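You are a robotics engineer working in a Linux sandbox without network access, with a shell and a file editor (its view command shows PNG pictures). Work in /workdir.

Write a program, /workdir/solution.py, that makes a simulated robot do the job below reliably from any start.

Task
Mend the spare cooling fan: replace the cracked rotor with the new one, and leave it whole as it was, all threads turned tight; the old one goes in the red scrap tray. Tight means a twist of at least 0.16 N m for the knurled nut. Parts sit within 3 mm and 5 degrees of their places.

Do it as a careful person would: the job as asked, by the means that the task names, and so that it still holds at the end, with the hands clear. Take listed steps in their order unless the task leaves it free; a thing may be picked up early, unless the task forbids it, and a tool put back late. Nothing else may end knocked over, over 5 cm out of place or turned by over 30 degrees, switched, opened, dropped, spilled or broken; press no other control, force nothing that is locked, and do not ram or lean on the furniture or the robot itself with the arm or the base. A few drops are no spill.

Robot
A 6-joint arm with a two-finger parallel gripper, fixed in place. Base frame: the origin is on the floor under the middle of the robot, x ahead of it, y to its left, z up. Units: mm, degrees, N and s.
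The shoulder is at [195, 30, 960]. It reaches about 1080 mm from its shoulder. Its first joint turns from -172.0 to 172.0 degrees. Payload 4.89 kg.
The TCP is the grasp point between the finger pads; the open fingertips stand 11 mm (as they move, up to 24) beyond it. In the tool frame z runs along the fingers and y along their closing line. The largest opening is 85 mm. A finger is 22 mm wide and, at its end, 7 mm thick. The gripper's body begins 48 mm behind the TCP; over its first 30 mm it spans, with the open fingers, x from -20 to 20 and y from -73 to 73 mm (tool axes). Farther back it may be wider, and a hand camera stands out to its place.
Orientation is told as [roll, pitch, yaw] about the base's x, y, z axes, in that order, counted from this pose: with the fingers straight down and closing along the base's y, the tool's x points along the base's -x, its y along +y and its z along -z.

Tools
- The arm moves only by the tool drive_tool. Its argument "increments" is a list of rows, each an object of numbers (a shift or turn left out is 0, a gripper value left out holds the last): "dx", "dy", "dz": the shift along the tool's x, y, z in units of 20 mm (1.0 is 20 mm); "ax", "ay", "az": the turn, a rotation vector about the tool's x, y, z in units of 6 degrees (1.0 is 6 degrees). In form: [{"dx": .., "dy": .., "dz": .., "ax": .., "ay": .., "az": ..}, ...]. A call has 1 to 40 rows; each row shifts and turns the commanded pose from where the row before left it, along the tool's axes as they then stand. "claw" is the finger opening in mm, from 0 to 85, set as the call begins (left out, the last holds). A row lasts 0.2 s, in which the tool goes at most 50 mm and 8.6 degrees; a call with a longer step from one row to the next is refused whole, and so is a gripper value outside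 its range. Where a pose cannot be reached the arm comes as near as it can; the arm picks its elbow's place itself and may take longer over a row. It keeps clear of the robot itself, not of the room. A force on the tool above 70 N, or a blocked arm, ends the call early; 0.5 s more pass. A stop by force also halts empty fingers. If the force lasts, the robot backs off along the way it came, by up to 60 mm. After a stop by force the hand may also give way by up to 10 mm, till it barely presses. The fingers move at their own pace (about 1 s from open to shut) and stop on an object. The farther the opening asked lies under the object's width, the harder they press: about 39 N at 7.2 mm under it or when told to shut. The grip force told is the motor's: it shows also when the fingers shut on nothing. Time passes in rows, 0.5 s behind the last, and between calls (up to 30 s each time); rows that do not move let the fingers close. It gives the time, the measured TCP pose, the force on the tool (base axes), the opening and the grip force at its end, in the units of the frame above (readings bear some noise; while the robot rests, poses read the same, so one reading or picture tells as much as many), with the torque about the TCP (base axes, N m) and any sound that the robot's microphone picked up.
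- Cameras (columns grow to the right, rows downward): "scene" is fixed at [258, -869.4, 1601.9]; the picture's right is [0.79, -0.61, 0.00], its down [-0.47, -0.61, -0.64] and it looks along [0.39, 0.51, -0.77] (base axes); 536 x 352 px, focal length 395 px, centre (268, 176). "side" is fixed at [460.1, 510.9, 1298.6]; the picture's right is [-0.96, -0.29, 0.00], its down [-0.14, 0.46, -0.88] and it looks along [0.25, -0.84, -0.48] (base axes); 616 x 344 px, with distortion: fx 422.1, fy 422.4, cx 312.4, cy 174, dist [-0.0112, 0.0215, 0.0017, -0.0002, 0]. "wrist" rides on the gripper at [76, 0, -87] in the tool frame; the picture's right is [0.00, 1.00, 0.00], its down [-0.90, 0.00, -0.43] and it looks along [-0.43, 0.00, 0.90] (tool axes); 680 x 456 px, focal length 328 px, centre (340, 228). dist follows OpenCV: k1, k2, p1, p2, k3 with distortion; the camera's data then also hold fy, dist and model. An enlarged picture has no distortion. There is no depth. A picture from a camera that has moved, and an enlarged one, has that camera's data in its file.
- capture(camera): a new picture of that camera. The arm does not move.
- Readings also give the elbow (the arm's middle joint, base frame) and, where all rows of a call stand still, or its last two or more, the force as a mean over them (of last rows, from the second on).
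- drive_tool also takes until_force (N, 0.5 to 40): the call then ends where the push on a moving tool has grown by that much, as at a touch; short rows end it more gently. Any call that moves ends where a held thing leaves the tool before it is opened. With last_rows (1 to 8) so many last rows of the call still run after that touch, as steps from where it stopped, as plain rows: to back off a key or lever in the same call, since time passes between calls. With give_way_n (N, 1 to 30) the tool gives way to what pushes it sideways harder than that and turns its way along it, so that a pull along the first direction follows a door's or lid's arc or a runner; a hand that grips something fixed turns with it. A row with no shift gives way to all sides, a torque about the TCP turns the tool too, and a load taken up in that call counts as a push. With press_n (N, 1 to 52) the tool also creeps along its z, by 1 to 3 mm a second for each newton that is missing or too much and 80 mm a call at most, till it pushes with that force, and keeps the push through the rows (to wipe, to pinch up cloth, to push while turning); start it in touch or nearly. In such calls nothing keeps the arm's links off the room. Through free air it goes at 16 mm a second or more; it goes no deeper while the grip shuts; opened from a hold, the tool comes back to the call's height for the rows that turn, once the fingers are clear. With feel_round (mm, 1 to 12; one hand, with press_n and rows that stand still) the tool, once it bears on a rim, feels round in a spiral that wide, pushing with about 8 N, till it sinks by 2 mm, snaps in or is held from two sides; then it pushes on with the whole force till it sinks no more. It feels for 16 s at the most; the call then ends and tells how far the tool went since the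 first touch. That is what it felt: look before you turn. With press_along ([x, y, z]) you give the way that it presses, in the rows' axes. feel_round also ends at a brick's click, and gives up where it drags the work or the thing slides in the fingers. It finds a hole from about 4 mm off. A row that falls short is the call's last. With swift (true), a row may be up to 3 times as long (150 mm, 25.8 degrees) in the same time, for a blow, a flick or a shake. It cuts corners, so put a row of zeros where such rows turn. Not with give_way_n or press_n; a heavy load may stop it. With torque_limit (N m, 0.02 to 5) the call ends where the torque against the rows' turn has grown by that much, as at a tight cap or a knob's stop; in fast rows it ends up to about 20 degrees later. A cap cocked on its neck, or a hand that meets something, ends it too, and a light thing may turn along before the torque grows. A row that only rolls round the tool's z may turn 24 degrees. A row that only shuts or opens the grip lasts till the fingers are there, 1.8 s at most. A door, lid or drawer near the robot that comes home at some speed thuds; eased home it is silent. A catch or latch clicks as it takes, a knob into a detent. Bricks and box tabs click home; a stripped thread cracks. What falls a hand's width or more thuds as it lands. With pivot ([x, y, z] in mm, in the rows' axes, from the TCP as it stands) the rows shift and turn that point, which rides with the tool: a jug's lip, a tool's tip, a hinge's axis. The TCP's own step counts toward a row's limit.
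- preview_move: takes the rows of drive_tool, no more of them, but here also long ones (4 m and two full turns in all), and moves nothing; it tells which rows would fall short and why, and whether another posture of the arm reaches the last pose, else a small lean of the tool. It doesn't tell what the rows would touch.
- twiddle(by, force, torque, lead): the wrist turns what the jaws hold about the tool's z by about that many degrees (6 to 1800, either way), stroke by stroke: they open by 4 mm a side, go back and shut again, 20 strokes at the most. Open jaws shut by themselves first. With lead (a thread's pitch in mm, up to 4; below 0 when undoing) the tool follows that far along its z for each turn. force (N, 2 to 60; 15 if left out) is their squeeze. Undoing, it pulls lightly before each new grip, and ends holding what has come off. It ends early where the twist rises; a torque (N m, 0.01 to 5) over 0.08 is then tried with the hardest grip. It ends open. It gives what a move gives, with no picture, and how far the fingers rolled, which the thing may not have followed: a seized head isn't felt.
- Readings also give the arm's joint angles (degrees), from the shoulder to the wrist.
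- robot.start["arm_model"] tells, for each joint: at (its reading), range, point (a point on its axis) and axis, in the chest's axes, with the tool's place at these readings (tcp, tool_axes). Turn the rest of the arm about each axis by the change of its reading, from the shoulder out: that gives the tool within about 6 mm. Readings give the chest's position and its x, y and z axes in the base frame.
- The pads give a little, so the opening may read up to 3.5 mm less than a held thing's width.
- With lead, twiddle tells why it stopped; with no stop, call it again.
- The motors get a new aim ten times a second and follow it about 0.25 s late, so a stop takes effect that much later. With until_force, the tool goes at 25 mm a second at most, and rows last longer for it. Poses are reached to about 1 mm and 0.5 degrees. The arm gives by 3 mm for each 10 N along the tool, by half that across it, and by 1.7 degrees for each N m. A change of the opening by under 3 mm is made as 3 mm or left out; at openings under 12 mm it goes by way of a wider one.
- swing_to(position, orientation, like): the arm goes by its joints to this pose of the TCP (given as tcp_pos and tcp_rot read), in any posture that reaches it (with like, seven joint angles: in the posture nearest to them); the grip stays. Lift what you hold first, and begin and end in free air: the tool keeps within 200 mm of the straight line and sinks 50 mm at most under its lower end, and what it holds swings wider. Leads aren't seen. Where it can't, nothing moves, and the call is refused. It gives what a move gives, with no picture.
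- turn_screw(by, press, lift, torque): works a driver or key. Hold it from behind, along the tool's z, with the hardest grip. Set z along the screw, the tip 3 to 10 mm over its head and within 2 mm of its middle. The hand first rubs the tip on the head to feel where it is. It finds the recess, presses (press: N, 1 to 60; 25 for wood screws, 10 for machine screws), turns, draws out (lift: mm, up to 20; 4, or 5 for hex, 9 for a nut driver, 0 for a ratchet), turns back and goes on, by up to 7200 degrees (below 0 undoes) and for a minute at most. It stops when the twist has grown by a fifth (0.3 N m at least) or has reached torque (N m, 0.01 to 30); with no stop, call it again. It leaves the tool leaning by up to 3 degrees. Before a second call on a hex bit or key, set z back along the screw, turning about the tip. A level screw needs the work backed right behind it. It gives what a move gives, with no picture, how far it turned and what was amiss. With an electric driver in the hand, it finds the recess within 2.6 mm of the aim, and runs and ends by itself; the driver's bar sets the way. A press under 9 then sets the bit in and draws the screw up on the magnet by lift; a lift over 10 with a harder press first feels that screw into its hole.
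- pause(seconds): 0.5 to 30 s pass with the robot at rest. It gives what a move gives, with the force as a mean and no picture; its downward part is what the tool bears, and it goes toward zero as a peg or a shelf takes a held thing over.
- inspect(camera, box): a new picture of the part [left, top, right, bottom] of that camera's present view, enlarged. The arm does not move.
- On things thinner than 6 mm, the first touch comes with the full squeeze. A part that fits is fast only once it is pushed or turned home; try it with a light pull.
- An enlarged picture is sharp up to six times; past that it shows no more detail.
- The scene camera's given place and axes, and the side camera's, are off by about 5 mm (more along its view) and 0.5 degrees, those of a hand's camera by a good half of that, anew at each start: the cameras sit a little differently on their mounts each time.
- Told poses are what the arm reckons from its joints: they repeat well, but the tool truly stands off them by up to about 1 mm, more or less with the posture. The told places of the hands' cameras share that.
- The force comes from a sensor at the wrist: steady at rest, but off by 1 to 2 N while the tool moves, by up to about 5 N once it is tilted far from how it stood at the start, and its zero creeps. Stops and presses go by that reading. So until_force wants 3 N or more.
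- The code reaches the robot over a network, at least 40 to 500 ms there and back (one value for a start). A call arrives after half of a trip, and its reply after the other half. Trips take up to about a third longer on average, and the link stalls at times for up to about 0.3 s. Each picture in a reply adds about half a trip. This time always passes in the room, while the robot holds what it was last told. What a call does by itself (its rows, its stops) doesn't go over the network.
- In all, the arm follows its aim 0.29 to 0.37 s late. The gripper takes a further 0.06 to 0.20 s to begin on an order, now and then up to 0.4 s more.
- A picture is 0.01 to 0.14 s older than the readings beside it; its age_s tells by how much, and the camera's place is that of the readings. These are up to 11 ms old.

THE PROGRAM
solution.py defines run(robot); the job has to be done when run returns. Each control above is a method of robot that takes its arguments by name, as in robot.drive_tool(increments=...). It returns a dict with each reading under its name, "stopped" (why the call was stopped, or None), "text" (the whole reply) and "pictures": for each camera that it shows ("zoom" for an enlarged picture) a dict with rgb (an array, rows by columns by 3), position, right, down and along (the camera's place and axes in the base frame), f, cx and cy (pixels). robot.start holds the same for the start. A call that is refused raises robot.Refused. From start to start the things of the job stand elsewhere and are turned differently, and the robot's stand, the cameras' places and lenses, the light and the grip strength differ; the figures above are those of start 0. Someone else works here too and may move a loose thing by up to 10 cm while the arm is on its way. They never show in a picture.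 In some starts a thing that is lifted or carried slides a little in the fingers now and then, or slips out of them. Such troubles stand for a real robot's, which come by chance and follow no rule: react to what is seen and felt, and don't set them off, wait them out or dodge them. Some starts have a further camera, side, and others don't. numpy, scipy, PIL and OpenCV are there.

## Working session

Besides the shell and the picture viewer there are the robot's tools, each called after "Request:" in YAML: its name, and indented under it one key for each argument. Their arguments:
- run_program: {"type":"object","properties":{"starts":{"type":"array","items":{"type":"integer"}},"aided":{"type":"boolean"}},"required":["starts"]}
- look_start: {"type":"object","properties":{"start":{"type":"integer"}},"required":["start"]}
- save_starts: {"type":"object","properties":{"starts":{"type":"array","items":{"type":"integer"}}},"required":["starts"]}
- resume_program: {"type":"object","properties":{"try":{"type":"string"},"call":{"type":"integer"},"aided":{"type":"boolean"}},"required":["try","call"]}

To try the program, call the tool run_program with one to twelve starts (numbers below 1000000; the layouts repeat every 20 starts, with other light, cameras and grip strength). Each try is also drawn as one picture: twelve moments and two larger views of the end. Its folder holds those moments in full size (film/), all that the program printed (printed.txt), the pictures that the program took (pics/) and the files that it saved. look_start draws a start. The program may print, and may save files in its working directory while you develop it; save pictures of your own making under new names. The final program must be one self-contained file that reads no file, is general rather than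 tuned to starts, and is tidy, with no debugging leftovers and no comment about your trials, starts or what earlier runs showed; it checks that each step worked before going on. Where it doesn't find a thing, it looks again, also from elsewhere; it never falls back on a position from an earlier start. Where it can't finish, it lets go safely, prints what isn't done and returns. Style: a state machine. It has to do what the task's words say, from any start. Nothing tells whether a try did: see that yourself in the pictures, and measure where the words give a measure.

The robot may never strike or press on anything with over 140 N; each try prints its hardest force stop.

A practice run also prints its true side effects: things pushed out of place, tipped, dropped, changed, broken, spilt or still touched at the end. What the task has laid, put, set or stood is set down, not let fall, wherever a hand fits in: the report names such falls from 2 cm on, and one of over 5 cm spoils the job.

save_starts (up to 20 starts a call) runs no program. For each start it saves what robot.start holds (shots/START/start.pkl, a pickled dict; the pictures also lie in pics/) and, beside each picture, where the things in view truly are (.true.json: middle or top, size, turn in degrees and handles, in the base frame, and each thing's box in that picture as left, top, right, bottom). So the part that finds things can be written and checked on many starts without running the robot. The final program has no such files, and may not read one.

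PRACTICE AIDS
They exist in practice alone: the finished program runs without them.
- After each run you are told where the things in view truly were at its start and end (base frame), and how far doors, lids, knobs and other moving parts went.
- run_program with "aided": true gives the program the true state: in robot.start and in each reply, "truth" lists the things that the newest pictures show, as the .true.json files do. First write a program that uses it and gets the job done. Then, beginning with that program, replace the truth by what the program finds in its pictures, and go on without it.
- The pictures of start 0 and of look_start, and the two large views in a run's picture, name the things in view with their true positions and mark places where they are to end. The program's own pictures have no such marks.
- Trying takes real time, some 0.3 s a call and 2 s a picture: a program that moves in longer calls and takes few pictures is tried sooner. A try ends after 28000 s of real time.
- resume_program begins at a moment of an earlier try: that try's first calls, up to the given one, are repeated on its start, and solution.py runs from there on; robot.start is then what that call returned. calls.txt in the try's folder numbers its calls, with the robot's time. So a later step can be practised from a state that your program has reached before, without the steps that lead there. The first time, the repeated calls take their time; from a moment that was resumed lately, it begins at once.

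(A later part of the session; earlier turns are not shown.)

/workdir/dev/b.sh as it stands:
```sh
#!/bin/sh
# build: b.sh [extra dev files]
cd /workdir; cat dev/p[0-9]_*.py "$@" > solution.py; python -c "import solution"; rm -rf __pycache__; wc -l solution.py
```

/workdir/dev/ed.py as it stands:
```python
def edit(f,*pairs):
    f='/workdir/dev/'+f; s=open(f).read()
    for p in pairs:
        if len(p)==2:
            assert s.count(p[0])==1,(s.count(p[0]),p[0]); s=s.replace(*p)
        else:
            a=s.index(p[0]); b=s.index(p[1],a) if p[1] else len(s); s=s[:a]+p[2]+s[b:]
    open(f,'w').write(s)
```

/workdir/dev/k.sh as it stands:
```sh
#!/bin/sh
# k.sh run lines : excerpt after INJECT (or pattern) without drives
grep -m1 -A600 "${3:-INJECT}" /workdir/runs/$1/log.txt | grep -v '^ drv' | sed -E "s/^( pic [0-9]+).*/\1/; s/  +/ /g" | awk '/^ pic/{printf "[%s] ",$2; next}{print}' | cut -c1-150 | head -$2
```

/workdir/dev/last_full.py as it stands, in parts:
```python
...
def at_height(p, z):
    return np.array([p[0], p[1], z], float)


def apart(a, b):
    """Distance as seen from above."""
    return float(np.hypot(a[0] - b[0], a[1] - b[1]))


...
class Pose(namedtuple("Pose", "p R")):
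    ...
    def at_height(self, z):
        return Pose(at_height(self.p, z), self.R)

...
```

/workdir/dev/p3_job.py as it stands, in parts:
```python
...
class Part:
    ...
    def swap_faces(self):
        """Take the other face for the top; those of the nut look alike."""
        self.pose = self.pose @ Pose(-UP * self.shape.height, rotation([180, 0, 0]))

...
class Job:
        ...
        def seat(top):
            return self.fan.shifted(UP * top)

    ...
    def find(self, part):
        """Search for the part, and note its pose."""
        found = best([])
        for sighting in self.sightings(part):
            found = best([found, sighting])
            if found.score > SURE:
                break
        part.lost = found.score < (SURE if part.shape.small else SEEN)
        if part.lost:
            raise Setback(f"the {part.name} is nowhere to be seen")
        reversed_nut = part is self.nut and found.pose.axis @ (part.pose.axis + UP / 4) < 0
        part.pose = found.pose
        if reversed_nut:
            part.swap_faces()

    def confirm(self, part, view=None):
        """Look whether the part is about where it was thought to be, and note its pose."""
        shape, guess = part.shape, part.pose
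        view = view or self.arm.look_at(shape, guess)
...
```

```bash
cd /workdir; cat dev/p1_vision.py
```

```text
# ---------------------------------------------------------------- pictures

def tip_reach(opening):
    """How far the fingertips stand beyond the TCP."""
    return float(np.interp(opening, [0, 22, 36, 50, 68, 85], [23.6, 23.8, 22.9, 20.8, 16.7, 10.8]))


def gripper_blocks(opening):
    """Convex blocks, in the hand's frame, that cover the fingers and their body."""
    half, tip = opening / 2 - 0.5, tip_reach(opening)
    sections = [[(11.5, half, half + 9, tip), (11.5, half, half + 9, tip - 40)],
                [(9, half + 5, half + 17, tip - 2), (9, half + 5, half + 20, tip - 30)],
                [(15, half + 1, half + 24, tip - 28), (21, half - 1, half + 36, tip - 42),
                 (21, min(half - 1, 14), 73, -50)]]
    blocks = [[(sx * x, side * y, z) for x, y0, y1, z in block for y in (y0, y1) for sx in (-1, 1)]
              for block in sections for side in (-1, 1)]
    blocks.append([(x, y, z) for x in (-32, 20) for y in (-45, 45) for z in (-48, -70)])
    return [np.array(block) @ TOOL_AXES for block in blocks]


def inside(outline, pixels, margin):
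    """Which pixels lie in the convex hull of the outline, grown by the margin."""
    hull = cv2.convexHull(outline.astype(np.float32))[:, 0].astype(float)
    along = unit(np.roll(hull, -1, axis=0) - hull)
    outward = np.c_[along[:, 1], -along[:, 0]]
    return (pixels @ outward.T - (hull * outward).sum(1)).max(1) < margin


def sample(image, pixels):
    grid = pixels.astype(np.float32)
    return cv2.remap(image, grid[..., 0], grid[..., 1], cv2.INTER_LINEAR)


def grid(plane, half, cell):
    """A square of points in the xy plane of a pose."""
    steps = np.arange(-half, half + cell / 2, cell)
    x, y = np.meshgrid(steps, steps)
    return plane.apply(np.stack([x, y, np.zeros_like(x)], -1))


def largest_patch(mask):
    labels, count = ndimage.label(mask)
    return labels == 1 + np.bincount(labels.ravel())[1:].argmax() if count else mask


class View:
    """A picture with its camera, and the part of it that the gripper leaves clear."""

    def __init__(self, picture, hand=None, opening=None, mount=None):
        self.rgb = np.asarray(picture["rgb"], np.float32)
        axes = np.array([picture[k] for k in ("right", "down", "along")], float).T
        self.told = Pose(np.array(picture["position"], float), Rotation.from_matrix(axes).as_matrix())
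        self.hand, self.camera = hand, self.told
        self.f = float(picture["f"])
        self.centre = np.array([picture["cx"], picture["cy"]], float) - 0.5
        self.clear = np.zeros(self.rgb.shape[:2], np.float32)
        self.clear[3:-3, 3:-3] = 1
        self._channels = {}
        if hand:
            self.remount(mount)
            for block in gripper_blocks(opening):
                corners = self.project(hand.apply(block)).clip(-20000, 20000).round().astype(np.int32)
                cv2.fillConvexPoly(self.clear, cv2.convexHull(corners), 0)

    def remount(self, mount):
        """Correct the told camera pose by three shifts and three turns, in the hand's axes."""
        self.camera = self.told.nudged(np.r_[self.hand.R @ mount[:3], self.hand.R @ mount[3:]])

    def project(self, points):
        local = (points - self.camera.p) @ self.camera.R
        return self.centre + self.f * local[..., :2] / np.maximum(local[..., 2:], 1.0)

    def hit(self, pixels, z):
        """Where the rays of the pixels meet the level z."""
        rays = np.c_[(pixels - self.centre) / self.f, np.ones(len(pixels))] @ self.camera.R.T
        return self.camera.p + rays * (z - self.camera.p[2]) / np.minimum(rays[:, 2:], -1e-6)

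    def middle(self, z):
        """The place at the level z that a wrist picture shows midway over the fingers."""
        return self.hit(self.centre * [[1, 0.7]], z)[0]

    def scale(self, points):
        """Pixels to a millimetre at the points."""
        return self.f / np.maximum((points - self.camera.p) @ self.camera.axis, 20.0)

    def shows(self, pixels):
        return sample(self.clear, pixels) > 0.99

    def channel(self, name):
        if name not in self._channels:
            r, g, b = np.moveaxis(self.rgb, -1, 0)
            image = {"shade": lambda: 60 * np.log(self.rgb + 20),
                     "tint": lambda: 60 * np.log((g + 10) / (b + 10)),
                     "yellow": lambda: ((r + g) / 2 - b) / 3}[name]()
            self._channels[name] = cv2.GaussianBlur(image, (0, 0), 0.9)
        return self._channels[name]

    def colours(self, points):
        return sample(self.rgb, self.project(points))


def is_yellow(rgb):
    r, g, b = np.moveaxis(rgb, -1, 0)
    return (b < 0.6 * g - 5) & (g > 0.55 * r) & (g < 1.05 * r)


def is_red(rgb):
    r, g, b = np.moveaxis(rgb, -1, 0)
    return (g < 0.6 * r - 3) & (b < 0.6 * r) & (b > 0.4 * g)


# ---------------------------------------------------------------- shapes

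def rim(radius, z, count, centre=(0.0, 0.0), wire=0.0):
    """Points and tangents along a round edge, or along a wire of that half thickness."""
    return np.c_[circle(radius, z, count, centre), np.cross(UP, circle(1, 0, count)), np.full(count, wire)]


def spoke(angle, radii, z, wire):
    way = spin(angle)[:, 0]
    return np.array([np.r_[way * r + UP * z, way, wire] for r in radii])


def turned(*profile):
    """A convex solid of revolution from (radius, z) pairs."""
    return np.vstack([circle(radius, z) for radius, z in profile])


@dataclass(eq=False)
class Shape:
    """A kind of part: what a camera sees of it, its size, and how it is gripped."""
    solids: list            # convex bodies that show their outlines
    lines: np.ndarray       # further edges and wires
    key_radii: np.ndarray   # its plainest circles, at the level key_z
    footprint: list         # discs, as (centre, radius)
    height: float
    width: float            # what the fingers close on, with the TCP grip_z over the top
    grip_z: float
    key_z: float = 0
    channel: str = "shade"
    period: float = 0       # in yaw, if the part isn't round
    covers: tuple = ()      # convex bodies that only hide edges

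    @property
    def radius(self):
        return self.footprint[0][1]

    @property
    def small(self):
        """Whether a fall may leave it on its side or upside down."""
        return self.radius < 20

    @property
    def outline(self):
        """The same shape, told only by where its yellowish colour ends."""
        return replace(self, lines=self.lines[:0], channel="tint")

    def edges(self, view, pose):
        """Visible edge points in the part's frame, their normals in the picture, and wire sizes."""
        outlines = [view.project(pose.apply(solid)) for solid in (*self.solids, *self.covers)]
        rows, owners = [self.lines], [np.full(len(self.lines), -1)]
        for index, (solid, outline) in enumerate(zip(self.solids, outlines)):
            order = cv2.convexHull(outline.astype(np.float32), returnPoints=False)[:, 0]
            order = np.r_[order, order[0]]
            length = np.r_[0, np.cumsum(np.linalg.norm(np.diff(outline[order], axis=0), axis=1))]
            marks = np.linspace(0, length[-1], 64, endpoint=False)
            border = np.stack([np.interp(marks, length, c) for c in solid[order].T], -1)
            rows.append(np.c_[border, unit(np.roll(border, -1, 0) - np.roll(border, 1, 0)), np.zeros(64)])
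            owners.append(np.full(64, index))
        rows, owners = np.vstack(rows), np.concatenate(owners)
        points, tangents, wires = rows[:, :3], rows[:, 3:6], rows[:, 6]
        pixels = view.project(pose.apply(points))
        along = unit(view.project(pose.apply(points + 0.1 * tangents)) - pixels)
        near_face = np.clip((view.camera.p - pose.p) @ pose.axis, -self.height, 0)
        facing = (owners < 0) & (np.abs(points[:, 2] - near_face) < 1)
        keep = view.shows(pixels[None])[0]
        for index, outline in enumerate(outlines):
            keep &= facing | (owners == index) | ~inside(outline, pixels, 1.0)
        return points[keep], np.c_[along[:, 1], -along[:, 0]][keep], wires[keep]


GUARD_RINGS = np.linspace(32, 110.5, 8)
PIN_CIRCLE = 134
EYES = circle(PIN_CIRCLE, 0, 3)

CAP = Shape([turned((9, 0), (10.4, -0.6), (11, -2), (11, -9), (10.4, -10.4), (9, -11)),
             turned((8.5, -11), (8.5, -29))], np.zeros((0, 7)),
            key_radii=np.array([11]), footprint=[(ORIGIN, 11)],
            height=29, width=22, grip_z=9, channel="yellow")
# On the fan, the bright eye under a cap mirrors its stem, so only the head's outline counts.
FITTED_CAP = replace(CAP, solids=CAP.solids[:1], covers=CAP.solids[1:])
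NUT = Shape([turned((14.9, 0), (14.9, -14))],
            np.r_[rim(14.9, 0, 48), rim(6.1, 0, 24), rim(5.3, -0.9, 24),
                  rim(14.9, -14, 48), rim(6.1, -14, 24), rim(5.3, -13.1, 24)],
            key_radii=np.array([14.9]), footprint=[(ORIGIN, 15)],
            height=14, width=30, grip_z=12)
ROTOR = Shape([turned((19, 0), (19, -15))], np.r_[rim(46, -15, 120), rim(19, 0, 48), rim(5.2, -0.3, 32)],
              key_radii=np.array([46]), key_z=-15, footprint=[(ORIGIN, 106)],
              height=34, width=38, grip_z=11)
GUARD = Shape([turned((18.5, 0), (20, -2), (20, -14))],
              np.vstack([rim(radius, -14.7, int(radius / 2), wire=1.2) for radius in GUARD_RINGS]
                        + [spoke(angle, GUARD_RINGS[1:] - 5.6, -16, 1.2) for angle in range(0, 360, 60)]
                        + [rim(radius, -33, 24, eye) for eye in EYES for radius in (5.3, 10)]),
              key_radii=GUARD_RINGS, key_z=-14.7, footprint=[(ORIGIN, 112)] + [(eye, 10) for eye in EYES],
              height=37, width=40, grip_z=10, period=120)

# Heights over the bench of the tops of things on the fan, and the tray's size.
GUARD_TOP, CAP_TOP, PIN_TOP, NUT_TOP, SPINDLE_TOP, ROTOR_TOP = 87, 83, 68, 62, 59, 48
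CAP_SEATS = EYES + UP * CAP_TOP
TRAY_SIDE, TRAY_RIM, TRAY_FLOOR = 260, 30, 4


# ---------------------------------------------------------------- fitting

Match = namedtuple("Match", "points pixels normals found")
Sighting = namedtuple("Sighting", "pose score")

# How far a guess may be off: three shifts and three turns, in the base's axes.
ANY_POSE = (50, 50, 50, 30, 30, 30)
IN_HAND = (1, 1, 20, 30, 30, 30)
UNTILTED = (1, 1, 20, 0, 0, 30)
ON_LEVEL = (50, 50, 0, 0, 0, 30)
NEAR, WIDE = (4, 3, 2, 1.5, 1, 1), (10, 8, 5, 3, 2, 1.5, 1)
SEEN, SURE = 0.5, 0.66          # scores of a sighting that will do, and of one that ends a search


def match_edges(shape, view, pose, span):
    """Pair the shape's edge points with picture edges up to span mm across them."""
    points, normals, wires = shape.edges(view, pose)
    if not len(points):
        return Match(points, normals, normals, np.zeros(0, bool))
    pixels = view.project(pose.apply(points))
    reach = np.clip(span * view.scale(pose.p), 2.5, 80)
    offsets = np.arange(-np.ceil(reach) - 0.5, np.ceil(reach) + 0.6, 0.5)
    across = pixels[:, None] + offsets[:, None] * normals[:, None]
    along = np.c_[-normals[:, 1], normals[:, 0]][:, None]
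    image = view.channel(shape.channel)

    def slope(shift):
        ends = [across + (np.c_[shift + end] * normals)[:, None] for end in (0.5, -0.5)]
        return np.atleast_3d(np.mean([sample(image, ends[0] + k * along) - sample(image, ends[1] + k * along)
                                      for k in (-1.5, 0, 1.5)], 0))

    half = np.where(wires > 0, np.maximum(wires * view.scale(pose.apply(points)), 1.2), 0)
    change = slope(-half)
    if wires.any():
        change -= slope(half) * (wires > 0)[:, None, None]
    strength = np.sqrt((change ** 2).mean(-1))
    before, here, after = strength[:, :-2], strength[:, 1:-1], strength[:, 2:]
    peak = (here >= before) & (here > after) & (here > 0.8) & view.shows(across)[:, 1:-1]
    merit = peak * here ** 0.7 * np.exp(-(offsets[1:-1] / reach) ** 2)
    pick = np.arange(len(points)), merit.argmax(1)
    bend = np.minimum(before[pick] - 2 * here[pick] + after[pick], -1e-6)
    shift = offsets[1 + pick[1]] + 0.25 * ((before[pick] - after[pick]) / bend).clip(-1, 1)
    return Match(points, pixels + shift[:, None] * normals, normals, merit[pick] > 0)


def misfit(view, pose, match):
    """How far, in mm, each matched edge point lies from its edge."""
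    gaps = ((view.project(pose.apply(match.points)) - match.pixels) * match.normals).sum(1)
    return gaps[match.found] / view.scale(pose.p)


def agreement(shape, view, pose, tolerance=0.5):
    """The share of the shape's visible edges that the picture bears out."""
    match = match_edges(shape, view, pose, 1.5)
    good = np.abs(misfit(view, pose, match)) < max(tolerance, 0.7 / view.scale(pose.p))
    return good.sum() / max(len(match.points), 40, 0.5 * len(shape.lines))


def soften(gaps, width):
    """Residuals whose squares grow only slowly beyond the width."""
    return np.sign(gaps) * np.sqrt(np.log1p((gaps / width) ** 2))


def fit(shape, views, guess, freedom, spans=NEAR):
    """Draw the shape from the guess onto the pictures' edges."""
    freedom = np.r_[freedom[:5], freedom[5] if shape.period or guess.tilt > 45 else 0.0]
    basis = np.eye(6)[:, freedom > 0]
    change = np.zeros(basis.shape[1])

    def residuals(x, matches, span):
        pose = guess.nudged(basis @ x)
        gaps = np.concatenate([misfit(view, pose, match) for view, match in zip(views, matches)])
        return np.r_[soften(gaps, span / 3), 2 * x / freedom[freedom > 0]]

    for span in spans:
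        matches = [match_edges(shape, view, guess.nudged(basis @ change), span) for view in views]
        change = least_squares(residuals, change, max_nfev=12, args=(matches, span)).x
    pose = guess.nudged(basis @ change)
    return Sighting(pose, np.mean([agreement(shape, view, pose) for view in views]))


def best(sightings):
    return max(sightings, key=lambda sighting: sighting.score, default=Sighting(None, 0.0))


def fit_resting(shape, view, guess, levels):
    """Fit a part that most likely stands upright, with its top at one of these levels."""
    free = best(fit(shape, [view], pose, ANY_POSE)
                for pose in (guess, fit(shape, [view], guess, ON_LEVEL, WIDE).pose))
    level = min(levels, key=lambda z: abs(z - free.pose.p[2]))
    poses = [upright(view.hit(view.project(pose.p)[None], level)[0], pose.yaw) for pose in (guess, free.pose)]
    resting = best(fit(shape, [view], pose, ON_LEVEL) for pose in poses)
    return resting if resting.score > 0.8 * free.score else free


def fit_held(shape, view, guess):
    """Fit a part that may have slid in the fingers; a tilt too small to tell is left out."""
    free = best(fit(shape, [view], guess.shifted(-UP * slide), IN_HAND) for slide in (0, 4, 8, -4))
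    if np.radians(angle_between(free.pose.axis, guess.axis)) * shape.key_radii.max() > 0.4:
        return free
    return fit(shape, [view], Pose(free.pose.p, swing(free.pose.axis, guess.axis) @ free.pose.R), UNTILTED)


# ---------------------------------------------------------------- searching

def edge_field(image, valid):
    """Edge directions as doubled angles, of length near 1 on any clear edge."""
    gy, gx = np.gradient(image, axis=(0, 1))
    xx, yy, xy = (gx * gx).mean(-1), (gy * gy).mean(-1), (gx * gy).mean(-1)
    weight = ndimage.binary_erosion(valid, iterations=2) / (xx + yy + 1.5 ** 2)
    return [np.float32((xx - yy) * weight), np.float32(2 * xy * weight)]


def circle_votes(field, radii):
    """For each cell, how well the edges agree with circles of these radii round it."""
    steps = np.arange(-int(radii.max()) - 3, int(radii.max()) + 4)
    x, y = np.meshgrid(steps, steps)
    band = np.exp(-(np.hypot(x, y)[..., None] - radii) ** 2 / 3).sum(-1)
    angle = 2 * np.arctan2(y, x)
    return sum(cv2.filter2D(layer, -1, np.float32(band * wave / band.sum()), borderType=cv2.BORDER_CONSTANT)
               for layer, wave in zip(field, (np.cos(angle), np.sin(angle))))


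def proposals(shape, view, place, half, axes, lifts):
    """Poses round the place, with these axes and so much higher, that show the key circles."""
    centre, eye = place + UP * shape.key_z, view.camera.p
    cell = max(0.9 / view.scale(centre), min(shape.key_radii.max() / 40, 1.0))
    found = []
    for axis in axes:
        plane = Pose(centre, swing(UP, axis))
        places = grid(plane, half + shape.key_radii.max(), cell)
        pixels = view.project(places)
        field = edge_field(sample(view.channel("shade"), pixels), view.shows(pixels))
        for lift in lifts:
            nearer = 1 - lift / (eye[2] - centre[2])
            votes = circle_votes(field, shape.key_radii / nearer / cell)
            for at in zip(*np.nonzero((votes == ndimage.maximum_filter(votes, 9)) & (votes > 0.12))):
                top = eye + (places[at] - eye) * nearer - axis * shape.key_z
                found.append(Sighting(Pose(top, plane.R), votes[at]))
    return [sighting.pose for sighting in sorted(found, key=lambda sighting: -sighting.score)]


def search(shape, view, place, half, allowed, tumbled=False):
    """Find the part within about half of the place: at its level, or if tumbled, also propped up."""
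    axes, lifts, freedom, count = [UP], [0], ON_LEVEL, 8
    if tumbled:
        axes += [rotation(way) @ UP for tilt, ways in ((12, 6), (24, 10)) for way in circle(tilt, 0, ways)]
        lifts, freedom, count = range(-16, 90, 8), ANY_POSE, 24
    guesses = [pose for pose in proposals(shape, view, place, half, axes, lifts) if allowed(pose)][:count]
    sightings = [fit(shape, [view], guess, freedom) for guess in guesses]
    found = best(sighting for sighting in sightings if allowed(sighting.pose))
    if shape.period and found.pose:
        turns = [found.pose @ upright(ORIGIN, yaw - shape.period / 2) for yaw in range(shape.period)]
        found = fit(shape, [view], max(turns, key=lambda pose: agreement(shape, view, pose, 1.2)), freedom)
    return found


def yellow_rays(view, level):
    """Rays from the camera to the small yellowish patches that it shows near this level."""
    places = grid(upright(view.middle(level)), 400, 2.5)
    pixels = view.project(places)
    shown = view.shows(pixels)
    tint = ndimage.gaussian_filter(sample(view.channel("tint"), pixels), 1)
    contrast = ndimage.white_tophat(np.where(shown, tint, tint.max()), 23) * shown
    labels, count = ndimage.label(contrast > np.maximum(8, 0.4 * ndimage.maximum_filter(contrast, 31)))
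    patches = [places[labels == label] for label in range(1, count + 1)]
    return [unit(patch.mean(0) - view.camera.p) for patch in patches if 35 < len(patch) < 400]


def yellow_things(views, level):
    """Places, from this level up to the fan's top, where two views both show such a patch."""
    first, second = (view.camera.p for view in views)
    for a, b in product(*(yellow_rays(view, level) for view in views)):
        s, t = np.linalg.lstsq(np.c_[a, -b], second - first, rcond=None)[0]
        place, gap = (first + s * a + second + t * b) / 2, np.linalg.norm(first + s * a - second - t * b)
        if gap < 8 and angle_between(a, b) > 12 and -8 < place[2] - level < GUARD_TOP + 25:
            yield place


def stands_out(shape, view, pose):
    """The share of the shape's outline that is yellowish just inside and not so just outside."""
    points, normals, _ = shape.outline.edges(view, pose)
    if len(points) < 40:
        return 0.0
    across = np.multiply.outer((-1, 1), normals * (view.scale(pose.p) + 1))
    inner, outer = sample(view.channel("tint"), view.project(pose.apply(points)) + across)
    return np.mean(inner - outer > max(3, 0.3 * np.percentile(inner - outer, 80)))


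def fit_tumbled(shape, views, middle):
    """Fit a small part that may lie any way up: first by the outline of its colour, then in full."""
    views = [view for view in views if view.shows(view.project(middle + circle(20))[None]).all()][:3]
    if len(views) < 2:
        return best([])
    axes = [rotation(way) @ UP for tilt, ways in ((0, 1), (35, 6), (85, 12), (140, 4), (179, 1))
            for way in circle(tilt, 0, ways)]
    guesses = [Pose(middle + axis * shape.height / 2, swing(UP, axis)) for axis in axes]
    rough = sorted((fit(shape.outline, views, guess, (50, 50, 50, 0, 0, 0), WIDE[1:5]) for guess in guesses),
                   key=lambda sighting: -sighting.score)
    fine = [fit(shape, views, fit(shape.outline, views, sighting.pose, ANY_POSE).pose, ANY_POSE, NEAR[2:])
            for sighting in rough[:6]]
    return best(Sighting(pose, (score + np.mean([stands_out(shape, view, pose) for view in views])) / 2)
                for pose, score in fine)


def find_fan(view, levels):
    """The fan's foot, at one of these levels, from the triangle of its yellow caps; or None."""
    _, _, stats, blobs = cv2.connectedComponentsWithStats(np.uint8(is_yellow(view.rgb) * view.clear))
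    found = []
    for level in levels:
        spots = view.hit(blobs, level + CAP_TOP - 10)
        area = stats[:, cv2.CC_STAT_AREA] / view.scale(spots) ** 2
        for caps in map(np.array, combinations(spots[(area > 150) & (area < 1500)][:30], 3)):
            error = np.abs(np.linalg.norm(caps - np.roll(caps, 1, 0), axis=1) - PIN_CIRCLE * 3 ** 0.5).max()
            if error < 14:
                middle = caps.mean(0)
                knob = view.colours(circle(10, level + GUARD_TOP, 8, middle)[None])
                if np.median(knob) < 0.45 * view.colours(caps[None])[..., 0].mean():
                    yaw = wrap(bearing(caps[0] - middle), 120)
                    found.append(Sighting(upright(at_height(middle, level), yaw), -error))
    return best(found).pose


def find_tray(view, level):
    """The middle of the red tray's floor, from the outline of its rim."""
    cell = 3
    places = grid(upright(view.middle(level + TRAY_RIM)), 450, cell)
    red = np.float32(np.where(is_red(view.colours(places)), 1, -1) * view.shows(view.project(places)))
    found = []
    for yaw in range(-44, 45, 2):
        beyond = np.abs(grid(upright(ORIGIN, -yaw), 210, cell)).max(-1) - TRAY_SIDE / 2
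        outline = np.float32(-np.sign(beyond) * (np.abs(beyond) < 12))
        votes = cv2.filter2D(red, -1, outline / np.abs(outline).sum(), borderType=cv2.BORDER_CONSTANT)
        middle = places.reshape(-1, 3)[votes.argmax()]
        found.append(Sighting(upright(at_height(middle, level + TRAY_FLOOR), yaw), votes.max()))
    return best(found)


def bare_bench(views, places):
    """Which of the places lie on the largest stretch that the views show free of edges."""
    bare = np.zeros(places.shape[:2], bool)
    for view in views:
        gradient = np.gradient(cv2.GaussianBlur(view.channel("shade"), (0, 0), 1.5), axis=(0, 1))
        slope = np.sqrt(np.square(gradient).sum(0).mean(-1))
        limit = max(0.9, 5 * np.percentile(slope, 25))
        edges = ndimage.binary_propagation(slope > 2 * limit, mask=slope > limit)
        smooth = largest_patch(~ndimage.binary_dilation(edges, iterations=2)
                               & (view.clear > 0) & ~is_red(view.rgb))
        bare |= sample(np.float32(smooth), view.project(places)) > 0.5
    return bare


def calibrate(views, fan):
    """Find how the wrist camera truly sits, from the caps seen under several wrist turns.

    Returns the correction to its mount, the fan's pose and the remaining errors.  A shift
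    along the fingers can't be told from the fan's height, and is left at zero.
    """
    def unpack(x):
        mount = np.r_[x[:2], 0, x[2:5]]
        for view in views:
            view.remount(mount)
        return mount, fan.nudged(np.r_[x[5:8], 0, 0, x[8]])

    def gaps(x):
        caps = unpack(x)[1].apply(CAP_SEATS)
        return np.ravel([(view.project(caps[index]) - pixel) / view.scale(caps[index])
                         for view, index, pixel in seen])

    x = np.zeros(9)
    for spans in (WIDE, NEAR, NEAR[3:]):
        seen = []
        for index, place in enumerate(unpack(x)[1].apply(CAP_SEATS)):
            for view in views:
                cap = fit(CAP, [view], upright(place), ON_LEVEL, spans)
                if cap.score > SEEN:
                    seen.append((view, index, view.project(cap.pose.p)))
        x = least_squares(lambda x: np.r_[1.5 * soften(gaps(x), 0.3), x[:2] / 3, x[2:5] / 0.3], x).x
    return *unpack(x), gaps(x)
```

```bash
cd /workdir; ls runs | tail -20; dev/k.sh 027_start18 70; cat runs/027_start18/printed.txt
```

```text
024_start8
025_start16
025_start17
026_start70
026_start71
026_start72
026_start73
026_start74
026_start75
026_start76
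026_start77
026_start78
026_start79
026_start80
026_start81
027_start0
027_start1
027_start15
027_start18
027_start19
INJECT ('nut', 'UNDO_NUT', 0, 0) [ 753.1 -260.1 878.6]
STATE UNDO_NUT -> None [ 753.6 -260.3 740.6] y0.0 t0.0
PRINT Trying to undo the nut: test drop.
[30] [31] SEE fit_tumbled [ 753.6 -260.5 807.8] y-2.3 t2.9 0.88
SEE fit_tumbled None 0.0
FOUND nut [ 753.6 -260.5 807.8] y-2.3 t2.9 mid [ 753.8 -260.3 800.8]
TRUE nut [754.0, -260.0, 800.0] tilt 0 err [-0.2 -0.3 0.8]
STATE RECOVER -> UNDO_NUT [ 753.6 -260.3 740.6] y0.0 t0.0
[32] SEE nut True [ 753.8 -260.4 807.8] y-2.3 t2.9 [0.9, 0.9]
[33] SEE nut True [ 753.8 -260.8 807.8] y-2.3 t2.9 [0.94, 0.94]
STATE UNDO_NUT -> None [ 753.6 -260.3 740.6] y0.0 t0.0
PRINT Trying to undo the nut: a part slipped out of the fingers.
[34] [35] SEE fit_tumbled [ 753.4 -260.5 808.3] y-1.3 t2.5 0.89
SEE fit_tumbled None 0.0
FOUND nut [ 753.4 -260.5 808.3] y-1.3 t2.5 mid [ 753.6 -260.2 801.3]
TRUE nut [754.0, -260.0, 800.0] tilt 0 err [-0.4 -0.2 1.3]
STATE RECOVER -> UNDO_NUT [ 753.6 -260.3 740.6] y0.0 t0.0
[36] SEE nut True [ 753.8 -260.7 808.3] y-1.3 t2.5 [0.89, 0.89]
[37] SEE nut True [ 753.9 -260.9 808.3] y-1.3 t2.5 [0.95, 0.95]
STATE UNDO_NUT -> None [ 753.6 -260.3 740.6] y0.0 t0.0
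PRINT Trying to undo the nut: a part slipped out of the fingers.
[38] [39] SEE fit_tumbled [ 753.5 -260.2 807.6] y-1.0 t3.3 0.87
FOUND nut [ 753.5 -260.2 807.6] y-1.0 t3.3 mid [ 753.8 -260. 800.6]
TRUE nut [754.0, -260.0, 800.0] tilt 0 err [-0.2 0. 0.6]
STATE RECOVER -> UNDO_NUT [ 753.6 -260.3 740.6] y0.0 t0.0
[40] SEE nut True [ 753.3 -260.4 807.6] y-1.0 t3.3 [0.88, 0.88]
[41] SEE nut True [ 753.8 -260.4 807.6] y-1.0 t3.3 [0.93, 0.93]
STATE UNDO_NUT -> None [ 753.6 -260.3 740.6] y0.0 t0.0
PRINT Trying to undo the nut: a part slipped out of the fingers.
[42] [43] SEE fit_tumbled [ 753.5 -260.5 807.8] y-1.3 t3.5 0.88
FOUND nut [ 753.5 -260.5 807.8] y-1.3 t3.5 mid [ 753.8 -260.2 800.9]
TRUE nut [754.0, -260.0, 800.0] tilt 0 err [-0.2 -0.2 0.9]
STATE RECOVER -> UNDO_NUT [ 753.6 -260.3 740.6] y0.0 t0.0
[44] SEE nut True [ 753.5 -260.3 807.8] y-1.3 t3.5 [0.89, 0.89]
[45] SEE nut True [ 753.6 -260.7 807.8] y-1.3 t3.5 [0.93, 0.94]
STATE UNDO_NUT -> None [ 753.6 -260.3 740.6] y0.0 t0.0
PRINT Trying to undo the nut: a part slipped out of the fingers.
[46] [47] SEE fit_tumbled [ 753.3 -260.3 807.7] y-0.7 t3.6 0.87
FOUND nut [ 753.3 -260.3 807.7] y-0.7 t3.6 mid [ 753.6 -260. 800.7]
TRUE nut [754.0, -260.0, 800.0] tilt 0 err [-0.4 -0. 0.7]
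STATE RECOVER -> UNDO_NUT [ 753.6 -260.3 740.6] y0.0 t0.0
[48] SEE nut True [ 753.6 -260.5 807.7] y-0.7 t3.6 [0.89, 0.89]
[49] SEE nut True [ 753.6 -260.8 807.7] y-0.7 t3.6 [0.92, 0.92]
STATE UNDO_NUT -> None [ 753.6 -260.3 740.6] y0.0 t0.0
PRINT Trying to undo the nut: a part slipped out of the fingers.
[50] [51] SEE fit_tumbled [ 753.4 -260.4 807.9] y-1.2 t3.5 0.89
FOUND nut [ 753.4 -260.4 807.9] y-1.2 t3.5 mid [ 753.8 -260.1 800.9]
TRUE nut [754.0, -260.0, 800.0] tilt 0 err [-0.2 -0.1 0.9]
STATE RECOVER -> UNDO_NUT [ 753.6 -260.3 740.6] y0.0 t0.0
[52] SEE nut True [ 753.5 -260.7 807.9] y-1.2 t3.5 [0.89, 0.89]
[53] SEE nut True [ 753.6 -260.7 807.9] y-1.2 t3.5 [0.92, 0.93]
STATE UNDO_NUT -> None [ 753.6 -260.3 740.6] y0.0 t0.0
PRINT Trying to undo the nut: the nut doesn't come free.
STATE RECOVER -> UNDO_NUT [ 753.6 -260.3 740.6] y0.0 t0.0
[54] SEE nut True [ 754. -260.5 808.1] y0.0 t0.0 [0.88, 0.88]
[55] SEE nut True [ 753.7 -260.5 807.9] y0.0 t0.0 [0.91, 0.91]
[56] SEE fit_held [ 543. -241.3 769.5] y-123.8 t0.4 0.86
GRIP nut [ -0.5 -0.1 -13. ] y-123.9 t0.1
[57] SEE nut True [ 544.1 -240.8 754.6] y0.0 t0.0 [0.92, 0.92]
STATE UNDO_NUT -> SCRAP_ROTOR [ 753.6 -260.3 740.6] y0.0 t0.0
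[58] SEE find_tray [ 750.7 -582.5 744.6] y0.0 t0.0 0.83
[59] SEE fit_resting [ 753.6 -260.3 788.6] y0.0 t0.0 0.85
[60] SEE fit_resting [ 753.5 -260.5 788.6] y0.0 t0.0 0.84
[61] SEE fit_held [ 751.5 -582. 820.6] y0.0 t0.0 0.88
GRIP cracked rotor [ 0.4 -0.2 -11.4] y39.9 t0.1
[62] SEE fit_resting [ 751.3 -582.9 778.6] y-0.5 t0.0 0.89
STATE SCRAP_ROTOR -> FIT_ROTOR [ 753.6 -260.3 740.6] y0.0 t0.0
[63] SEE fit_resting [637.2 119.8 774.6] y0.0 t0.0 0.95
[64] SEE fit_resting [637.5 119.7 774.6] y0.0 t0.0 0.86
INJECT ('new rotor', 'FIT_ROTOR', 0.97, 0) [ 749.7 -248.9 878.6]
layout 18 [('nut', 'UNDO_NUT', 0, 0), ('nut', 'START_NUT', 1, 0), ('new rotor', 'FIT_ROTOR', 0.97, 0)]
Trying to undo the nut: test drop.
Trying to undo the nut: a part slipped out of the fingers.
Trying to undo the nut: a part slipped out of the fingers.
Trying to undo the nut: a part slipped out of the fingers.
Trying to undo the nut: a part slipped out of the fingers.
Trying to undo the nut: a part slipped out of the fingers.
Trying to undo the nut: the nut doesn't come free.
Trying to put the new rotor on: test drop.
Trying to start the nut on its thread: test drop.
The nut is tightened to 0.46 N m.
The fan is mended, and the cracked rotor lies in the scrap tray.
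```

```bash
cd /workdir/dev; python - <<'E'
from ed import edit
edit('p3_job.py',("""        if reversed_nut:
            part.swap_faces()
""","""        if reversed_nut:
            part.swap_faces()
        if part is self.nut and apart(part.middle, self.fan.p) < 4 and part.pose.tilt < 20:
            # A nut that sits on the spindle may have caught the thread, so it counts as fitted.
            part.pose, part.home = part.seat.at_height(part.pose.p[2]), True
"""))
E
python mkinj.py '{18:[("nut","UNDO_NUT",0,0),("nut","START_NUT",1,0)], 3:[("nut","START_NUT",1,0)], 7:[("nut","UNDO_NUT",0,0)], 11:[("nut","UNDO_NUT",0,0),("nut","START_NUT",1,0),("cap","PULL_CAPS",0,0),("cap","FIT_CAPS",1,0)]}' && ./b.sh dev/dbg.py dev/inj.py
```

```text
1571 solution.py
```

Request:
run_program:
  starts: [18,3,7,11]
  aided: true

```text
start 18: the program ran to its end; ended at 787 s after 410 calls; force stops 0; side effects: none; picture: runs/028_start18/film.png
truly, at the start (base frame, mm): new rotor middle [638.0, 120.0, 757.0], turned 131.0 degrees; wire guard middle [770.0, -260.0, 808.0], turned -90.0 degrees; knurled nut middle [754.0, -260.0, 795.0], turned -90.0 degrees; retaining cap middle [888.0, -260.0, 809.0], turned -90.0 degrees; retaining cap middle [687.0, -144.0, 809.0], turned -90.0 degrees; retaining cap middle [687.0, -376.0, 809.0], turned -90.0 degrees; cracked rotor middle [754.0, -260.0, 771.0], turned -90.0 degrees; red scrap tray top [754.0, -580.0, 744.0], turned -90.0 degrees
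truly, at the end (base frame, mm): new rotor middle [754.0, -261.0, 771.0], turned 131.0 degrees; wire guard middle [770.0, -259.0, 808.0], turned -90.0 degrees; knurled nut middle [754.0, -260.0, 795.0], turned 102.0 degrees; retaining cap middle [888.0, -260.0, 809.0], turned -91.0 degrees; retaining cap middle [687.0, -144.0, 809.0], turned -90.0 degrees; retaining cap middle [687.0, -376.0, 809.0], turned -90.0 degrees; cracked rotor middle [752.0, -582.0, 761.0], turned -90.0 degrees; red scrap tray top [754.0, -580.0, 744.0], turned -90.0 degrees; leaflet middle [1035.0, -191.0, 873.0], turned -86.0 degrees; red scrap tray middle [754.0, -580.0, 755.0], turned -90.0 degrees
layout 18 [('nut', 'UNDO_NUT', 0, 0), ('nut', 'START_NUT', 1, 0)]
Trying to undo the nut: test drop.
Trying to start the nut on its thread: test drop.
The nut is tightened to 0.36 N m.
The fan is mended, and the cracked rotor lies in the scrap tray.

start 3: the program ran to its end; ended at 687 s after 325 calls; force stops 0; side effects: none; picture: runs/028_start3/film.png
truly, at the start (base frame, mm): new rotor middle [569.0, 149.0, 757.0], turned -148.0 degrees; wire guard middle [620.0, -160.0, 808.0], turned -90.0 degrees; retaining cap middle [738.0, -160.0, 809.0], turned -90.0 degrees; retaining cap middle [537.0, -44.0, 809.0], turned -90.0 degrees; retaining cap middle [537.0, -276.0, 809.0], turned -90.0 degrees; cracked rotor middle [604.0, -160.0, 771.0], turned -90.0 degrees; red scrap tray top [604.0, -480.0, 744.0], turned -90.0 degrees; leaflet middle [877.0, -136.0, 873.0], turned -88.0 degrees
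truly, at the end (base frame, mm): new rotor middle [335.0, -463.0, 757.0], turned -153.0 degrees; wire guard middle [360.0, 280.0, 758.0], turned -90.0 degrees; knurled nut middle [443.0, -441.0, 751.0], turned 104.0 degrees; retaining cap middle [394.0, -250.0, 754.0], turned -90.0 degrees; retaining cap middle [394.0, -69.0, 754.0], turned -30.0 degrees; retaining cap middle [394.0, -335.0, 754.0], turned -150.0 degrees; cracked rotor middle [602.0, -480.0, 761.0], turned -90.0 degrees; red scrap tray top [604.0, -480.0, 744.0], turned -90.0 degrees; red scrap tray middle [604.0, -480.0, 755.0], turned -90.0 degrees
layout 3 [('nut', 'START_NUT', 1, 0)]
Trying to start the nut on its thread: test drop.
Trying to undo the nut: a part slipped out of the fingers.
Trying to undo the nut: the fingers didn't close on the nut.
Trying to undo the nut: the fingers didn't close on the nut.
Trying to undo the nut: the fingers didn't close on the nut.
Trying to undo the nut: the fingers didn't close on the nut.
Trying to undo the nut: the fingers didn't close on the nut.
Trying to undo the nut: the fingers didn't close on the nut.
The fan isn't mended: I couldn't undo the nut.
Not fitted: guard.
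Not fitted: nut.
Not fitted: cap.
Not fitted: cap.
Not fitted: cap.
Not fitted: new rotor.

start 7: the program ran to its end; ended at 843 s after 393 calls; force stops 0; side effects: none; picture: runs/028_start7/film.png
truly, at the start (base frame, mm): new rotor middle [597.0, 83.0, 757.0], turned 48.0 degrees; wire guard middle [620.0, -210.0, 808.0], turned -90.0 degrees; knurled nut middle [604.0, -210.0, 795.0], turned -90.0 degrees; retaining cap middle [738.0, -210.0, 809.0], turned -90.0 degrees; retaining cap middle [537.0, -94.0, 809.0], turned -90.0 degrees; retaining cap middle [537.0, -326.0, 809.0], turned -90.0 degrees; cracked rotor middle [604.0, -210.0, 771.0], turned -90.0 degrees; red scrap tray top [604.0, -530.0, 744.0], turned -90.0 degrees
truly, at the end (base frame, mm): new rotor middle [604.0, -211.0, 771.0], turned 49.0 degrees; wire guard middle [620.0, -210.0, 808.0], turned -90.0 degrees; retaining cap middle [738.0, -210.0, 809.0], turned -89.0 degrees; retaining cap middle [537.0, -94.0, 809.0], turned -90.0 degrees; retaining cap middle [537.0, -326.0, 809.0], turned -90.0 degrees; cracked rotor middle [602.0, -533.0, 761.0], turned -90.0 degrees; red scrap tray top [604.0, -530.0, 744.0], turned -90.0 degrees; leaflet middle [895.0, -300.0, 873.0], turned -88.0 degrees; red scrap tray middle [604.0, -530.0, 755.0], turned -90.0 degrees
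layout 7 [('nut', 'UNDO_NUT', 0, 0)]
Trying to undo the nut: test drop.
The nut is tightened to 0.30 N m.
The fan is mended, and the cracked rotor lies in the scrap tray.

start 11: the program ran to its end; ended at 827 s after 439 calls; force stops 0; side effects: none; picture: runs/028_start11/film.png
truly, at the start (base frame, mm): new rotor middle [630.0, 46.0, 757.0], turned 61.0 degrees; wire guard middle [620.0, -310.0, 808.0], turned -90.0 degrees; knurled nut middle [604.0, -310.0, 795.0], turned -90.0 degrees; retaining cap middle [738.0, -310.0, 809.0], turned -90.0 degrees; retaining cap middle [537.0, -194.0, 809.0], turned -90.0 degrees; retaining cap middle [537.0, -426.0, 809.0], turned -90.0 degrees; cracked rotor middle [604.0, -310.0, 771.0], turned -90.0 degrees; red scrap tray top [604.0, -630.0, 744.0], turned -90.0 degrees
truly, at the end (base frame, mm): new rotor middle [604.0, -310.0, 771.0], turned 61.0 degrees; wire guard middle [620.0, -310.0, 808.0], turned -90.0 degrees; retaining cap middle [738.0, -310.0, 809.0], turned -89.0 degrees; retaining cap middle [537.0, -194.0, 809.0], turned -89.0 degrees; retaining cap middle [537.0, -426.0, 809.0], turned -90.0 degrees; cracked rotor middle [602.0, -633.0, 761.0], turned -90.0 degrees; red scrap tray top [604.0, -630.0, 744.0], turned -90.0 degrees; leaflet middle [881.0, -400.0, 873.0], turned -88.0 degrees; red scrap tray middle [604.0, -630.0, 755.0], turned -90.0 degrees
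layout 11 [('nut', 'UNDO_NUT', 0, 0), ('nut', 'START_NUT', 1, 0), ('cap', 'PULL_CAPS', 0, 0), ('cap', 'FIT_CAPS', 1, 0)]
Trying to pull the caps off: test drop.
Trying to undo the nut: test drop.
Trying to start the nut on its thread: test drop.
The nut is tightened to 0.32 N m.
Trying to push the caps home: test drop.
The fan is mended, and the cracked rotor lies in the scrap tray.
```

```bash
cd /workdir; dev/k.sh 028_start3 130
```

```text
INJECT ('nut', 'START_NUT', 1, 0) [ 604.9 -159.7 878.2]
STATE START_NUT -> None [ 603.6 -159.4 740.2] y0.0 t0.0
PRINT Trying to start the nut on its thread: test drop.
[43] [44] SEE fit_tumbled [ 695.9 -137.8 758.2] y-19.7 t166.0 0.84
FOUND nut [ 696.3 -134.5 771.8] y5.7 t14.0 mid [ 696.1 -136.2 765. ]
TRUE nut [697.0, -136.0, 764.0] tilt 15 err [-0.9 -0.2 1. ]
STATE RECOVER -> FREE_NUT [ 603.6 -159.4 740.2] y0.0 t0.0
[45] SEE fit_resting [ 603.9 -159.3 788.2] y-0.1 t0.0 0.84
[46] SEE fit_resting [ 603.9 -159.2 788.2] y-0.1 t0.0 0.76
SPOT new rotor [-270. -305. 34.]
[47] SEE search [ 333.9 -464.6 774.2] y0.0 t0.0 0.88
FOUND new rotor [ 333.9 -464.6 774.2] y0.0 t0.0 mid [ 333.9 -464.6 757.2]
TRUE new rotor [334.0, -465.0, 757.0] tilt 0 err [-0.1 0.4 0.2]
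[48] [49] SEE fit_tumbled [ 427.1 -444. 746.3] y-8.0 t167.5 0.86
SEE fit_tumbled [ 491.9 -275.6 755.4] y-4.2 t38.8 0.38
FOUND nut [ 427.3 -441. 760. ] y-0.1 t12.5 mid [ 427.2 -442.5 753.1]
TRUE nut [428.0, -443.0, 753.0] tilt 14 err [-0.8 0.5 0.1]
STATE FREE_NUT -> UNDO_NUT [ 603.6 -159.4 740.2] y0.0 t0.0
[50] [51] SEE fit_tumbled [ 427.2 -443.8 745.8] y-176.8 t168.2 0.86
SEE fit_tumbled None 0.0
SEE fit_tumbled [ 491.6 -269.5 747.4] y-10.5 t69.9 0.46
FOUND nut [ 427.4 -440.9 759.5] y168.0 t11.8 mid [ 427.3 -442.4 752.7]
TRUE nut [428.0, -443.0, 753.0] tilt 14 err [-0.7 0.6 -0.3]
[52] SEE nut True [ 427.4 -440.9 759.5] y168.0 t11.8 [0.74, 0.75]
STATE UNDO_NUT -> None [ 603.6 -159.4 740.2] y0.0 t0.0
PRINT Trying to undo the nut: a part slipped out of the fingers.
STATE RECOVER -> UNDO_NUT [ 603.6 -159.4 740.2] y0.0 t0.0
[53] [54] SEE fit_tumbled [ 432.6 -440. 758.9] y1.9 t12.0 0.85
SEE fit_tumbled [ 485.8 -286.3 772.8] y38.7 t75.4 0.44
FOUND nut [ 432.6 -440. 758.9] y1.9 t12.0 mid [ 432.4 -441.5 752.1]
TRUE nut [433.0, -442.0, 752.0] tilt 14 err [-0.6 0.5 0.1]
[55] SEE nut True [ 432.4 -439.7 758.9] y1.9 t12.0 [0.77, 0.76]
STATE UNDO_NUT -> None [ 603.6 -159.4 740.2] y0.0 t0.0
PRINT Trying to undo the nut: the fingers didn't close on the nut.
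STATE RECOVER -> UNDO_NUT [ 603.6 -159.4 740.2] y0.0 t0.0
[56] [57] SEE fit_tumbled [ 442.1 -442.3 743.9] y-37.5 t165.7 0.91
SEE fit_tumbled [ 490.1 -281.7 741.8] y14.5 t141.2 0.39
FOUND nut [ 443.2 -439.1 757.4] y-1.7 t14.3 mid [ 442.7 -440.7 750.7]
TRUE nut [443.0, -441.0, 751.0] tilt 16 err [-0.3 0.3 -0.3]
[58] SEE nut True [ 443.4 -439.2 757.4] y-1.7 t14.3 [0.9, 0.9]
STATE UNDO_NUT -> None [ 603.6 -159.4 740.2] y0.0 t0.0
PRINT Trying to undo the nut: the fingers didn't close on the nut.
STATE RECOVER -> UNDO_NUT [ 603.6 -159.4 740.2] y0.0 t0.0
[59] [60] SEE fit_tumbled [ 441.8 -442.2 744.3] y-44.2 t166.3 0.9
SEE fit_tumbled [ 489.8 -273.7 752.6] y-1.6 t31.3 0.36
FOUND nut [ 443.1 -439.2 757.9] y-2.3 t13.7 mid [ 442.5 -440.7 751.1]
TRUE nut [443.0, -441.0, 751.0] tilt 16 err [-0.5 0.3 0.1]
[61] SEE nut True [ 443.1 -439.2 757.9] y-2.3 t13.7 [0.89, 0.89]
STATE UNDO_NUT -> None [ 603.6 -159.4 740.2] y0.0 t0.0
PRINT Trying to undo the nut: the fingers didn't close on the nut.
STATE RECOVER -> UNDO_NUT [ 603.6 -159.4 740.2] y0.0 t0.0
[62] [63] SEE fit_tumbled [ 443.4 -439.3 757.6] y0.5 t14.0 0.91
SEE fit_tumbled [ 500.5 -270. 755.8] y1.1 t28.2 0.39
FOUND nut [ 443.4 -439.3 757.6] y0.5 t14.0 mid [ 442.7 -440.9 750.8]
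TRUE nut [443.0, -441.0, 751.0] tilt 16 err [-0.3 0.1 -0.2]
[64] SEE nut True [ 443.3 -439.1 757.6] y0.5 t14.0 [0.86, 0.85]
STATE UNDO_NUT -> None [ 603.6 -159.4 740.2] y0.0 t0.0
PRINT Trying to undo the nut: the fingers didn't close on the nut.
STATE RECOVER -> UNDO_NUT [ 603.6 -159.4 740.2] y0.0 t0.0
[65] [66] SEE fit_tumbled [ 443.2 -439.2 757.8] y0.4 t13.9 0.9
SEE fit_tumbled [ 490. -282.4 743.3] y9.7 t141.8 0.42
FOUND nut [ 443.2 -439.2 757.8] y0.4 t13.9 mid [ 442.6 -440.7 751. ]
TRUE nut [443.0, -441.0, 751.0] tilt 16 err [-0.4 0.3 0. ]
[67] SEE nut True [ 443.4 -439.1 757.8] y0.4 t13.9 [0.86, 0.86]
STATE UNDO_NUT -> None [ 603.6 -159.4 740.2] y0.0 t0.0
PRINT Trying to undo the nut: the fingers didn't close on the nut.
STATE RECOVER -> UNDO_NUT [ 603.6 -159.4 740.2] y0.0 t0.0
[68] [69] SEE fit_tumbled [ 442. -442.8 744.8] y-37.4 t165.3 0.92
SEE fit_tumbled [ 490.4 -272.9 753.4] y2.0 t39.3 0.41
FOUND nut [ 443.1 -439.4 758.4] y-0.5 t14.7 mid [ 442.5 -441.1 751.6]
TRUE nut [443.0, -441.0, 751.0] tilt 16 err [-0.5 -0.1 0.6]
[70] SEE nut True [ 443.3 -438.6 758.4] y-0.5 t14.7 [0.88, 0.88]
STATE UNDO_NUT -> None [ 603.6 -159.4 740.2] y0.0 t0.0
PRINT Trying to undo the nut: the fingers didn't close on the nut.
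STATE RECOVER -> UNDO_NUT [ 603.6 -159.4 740.2] y0.0 t0.0
PRINT The fan isn't mended: I couldn't undo the nut.
PRINT Not fitted: guard.
PRINT Not fitted: nut.
PRINT Not fitted: cap.
PRINT Not fitted: cap.
PRINT Not fitted: cap.
PRINT Not fitted: new rotor.
STATE GIVE_UP -> END [ 603.6 -159.4 740.2] y0.0 t0.0
```

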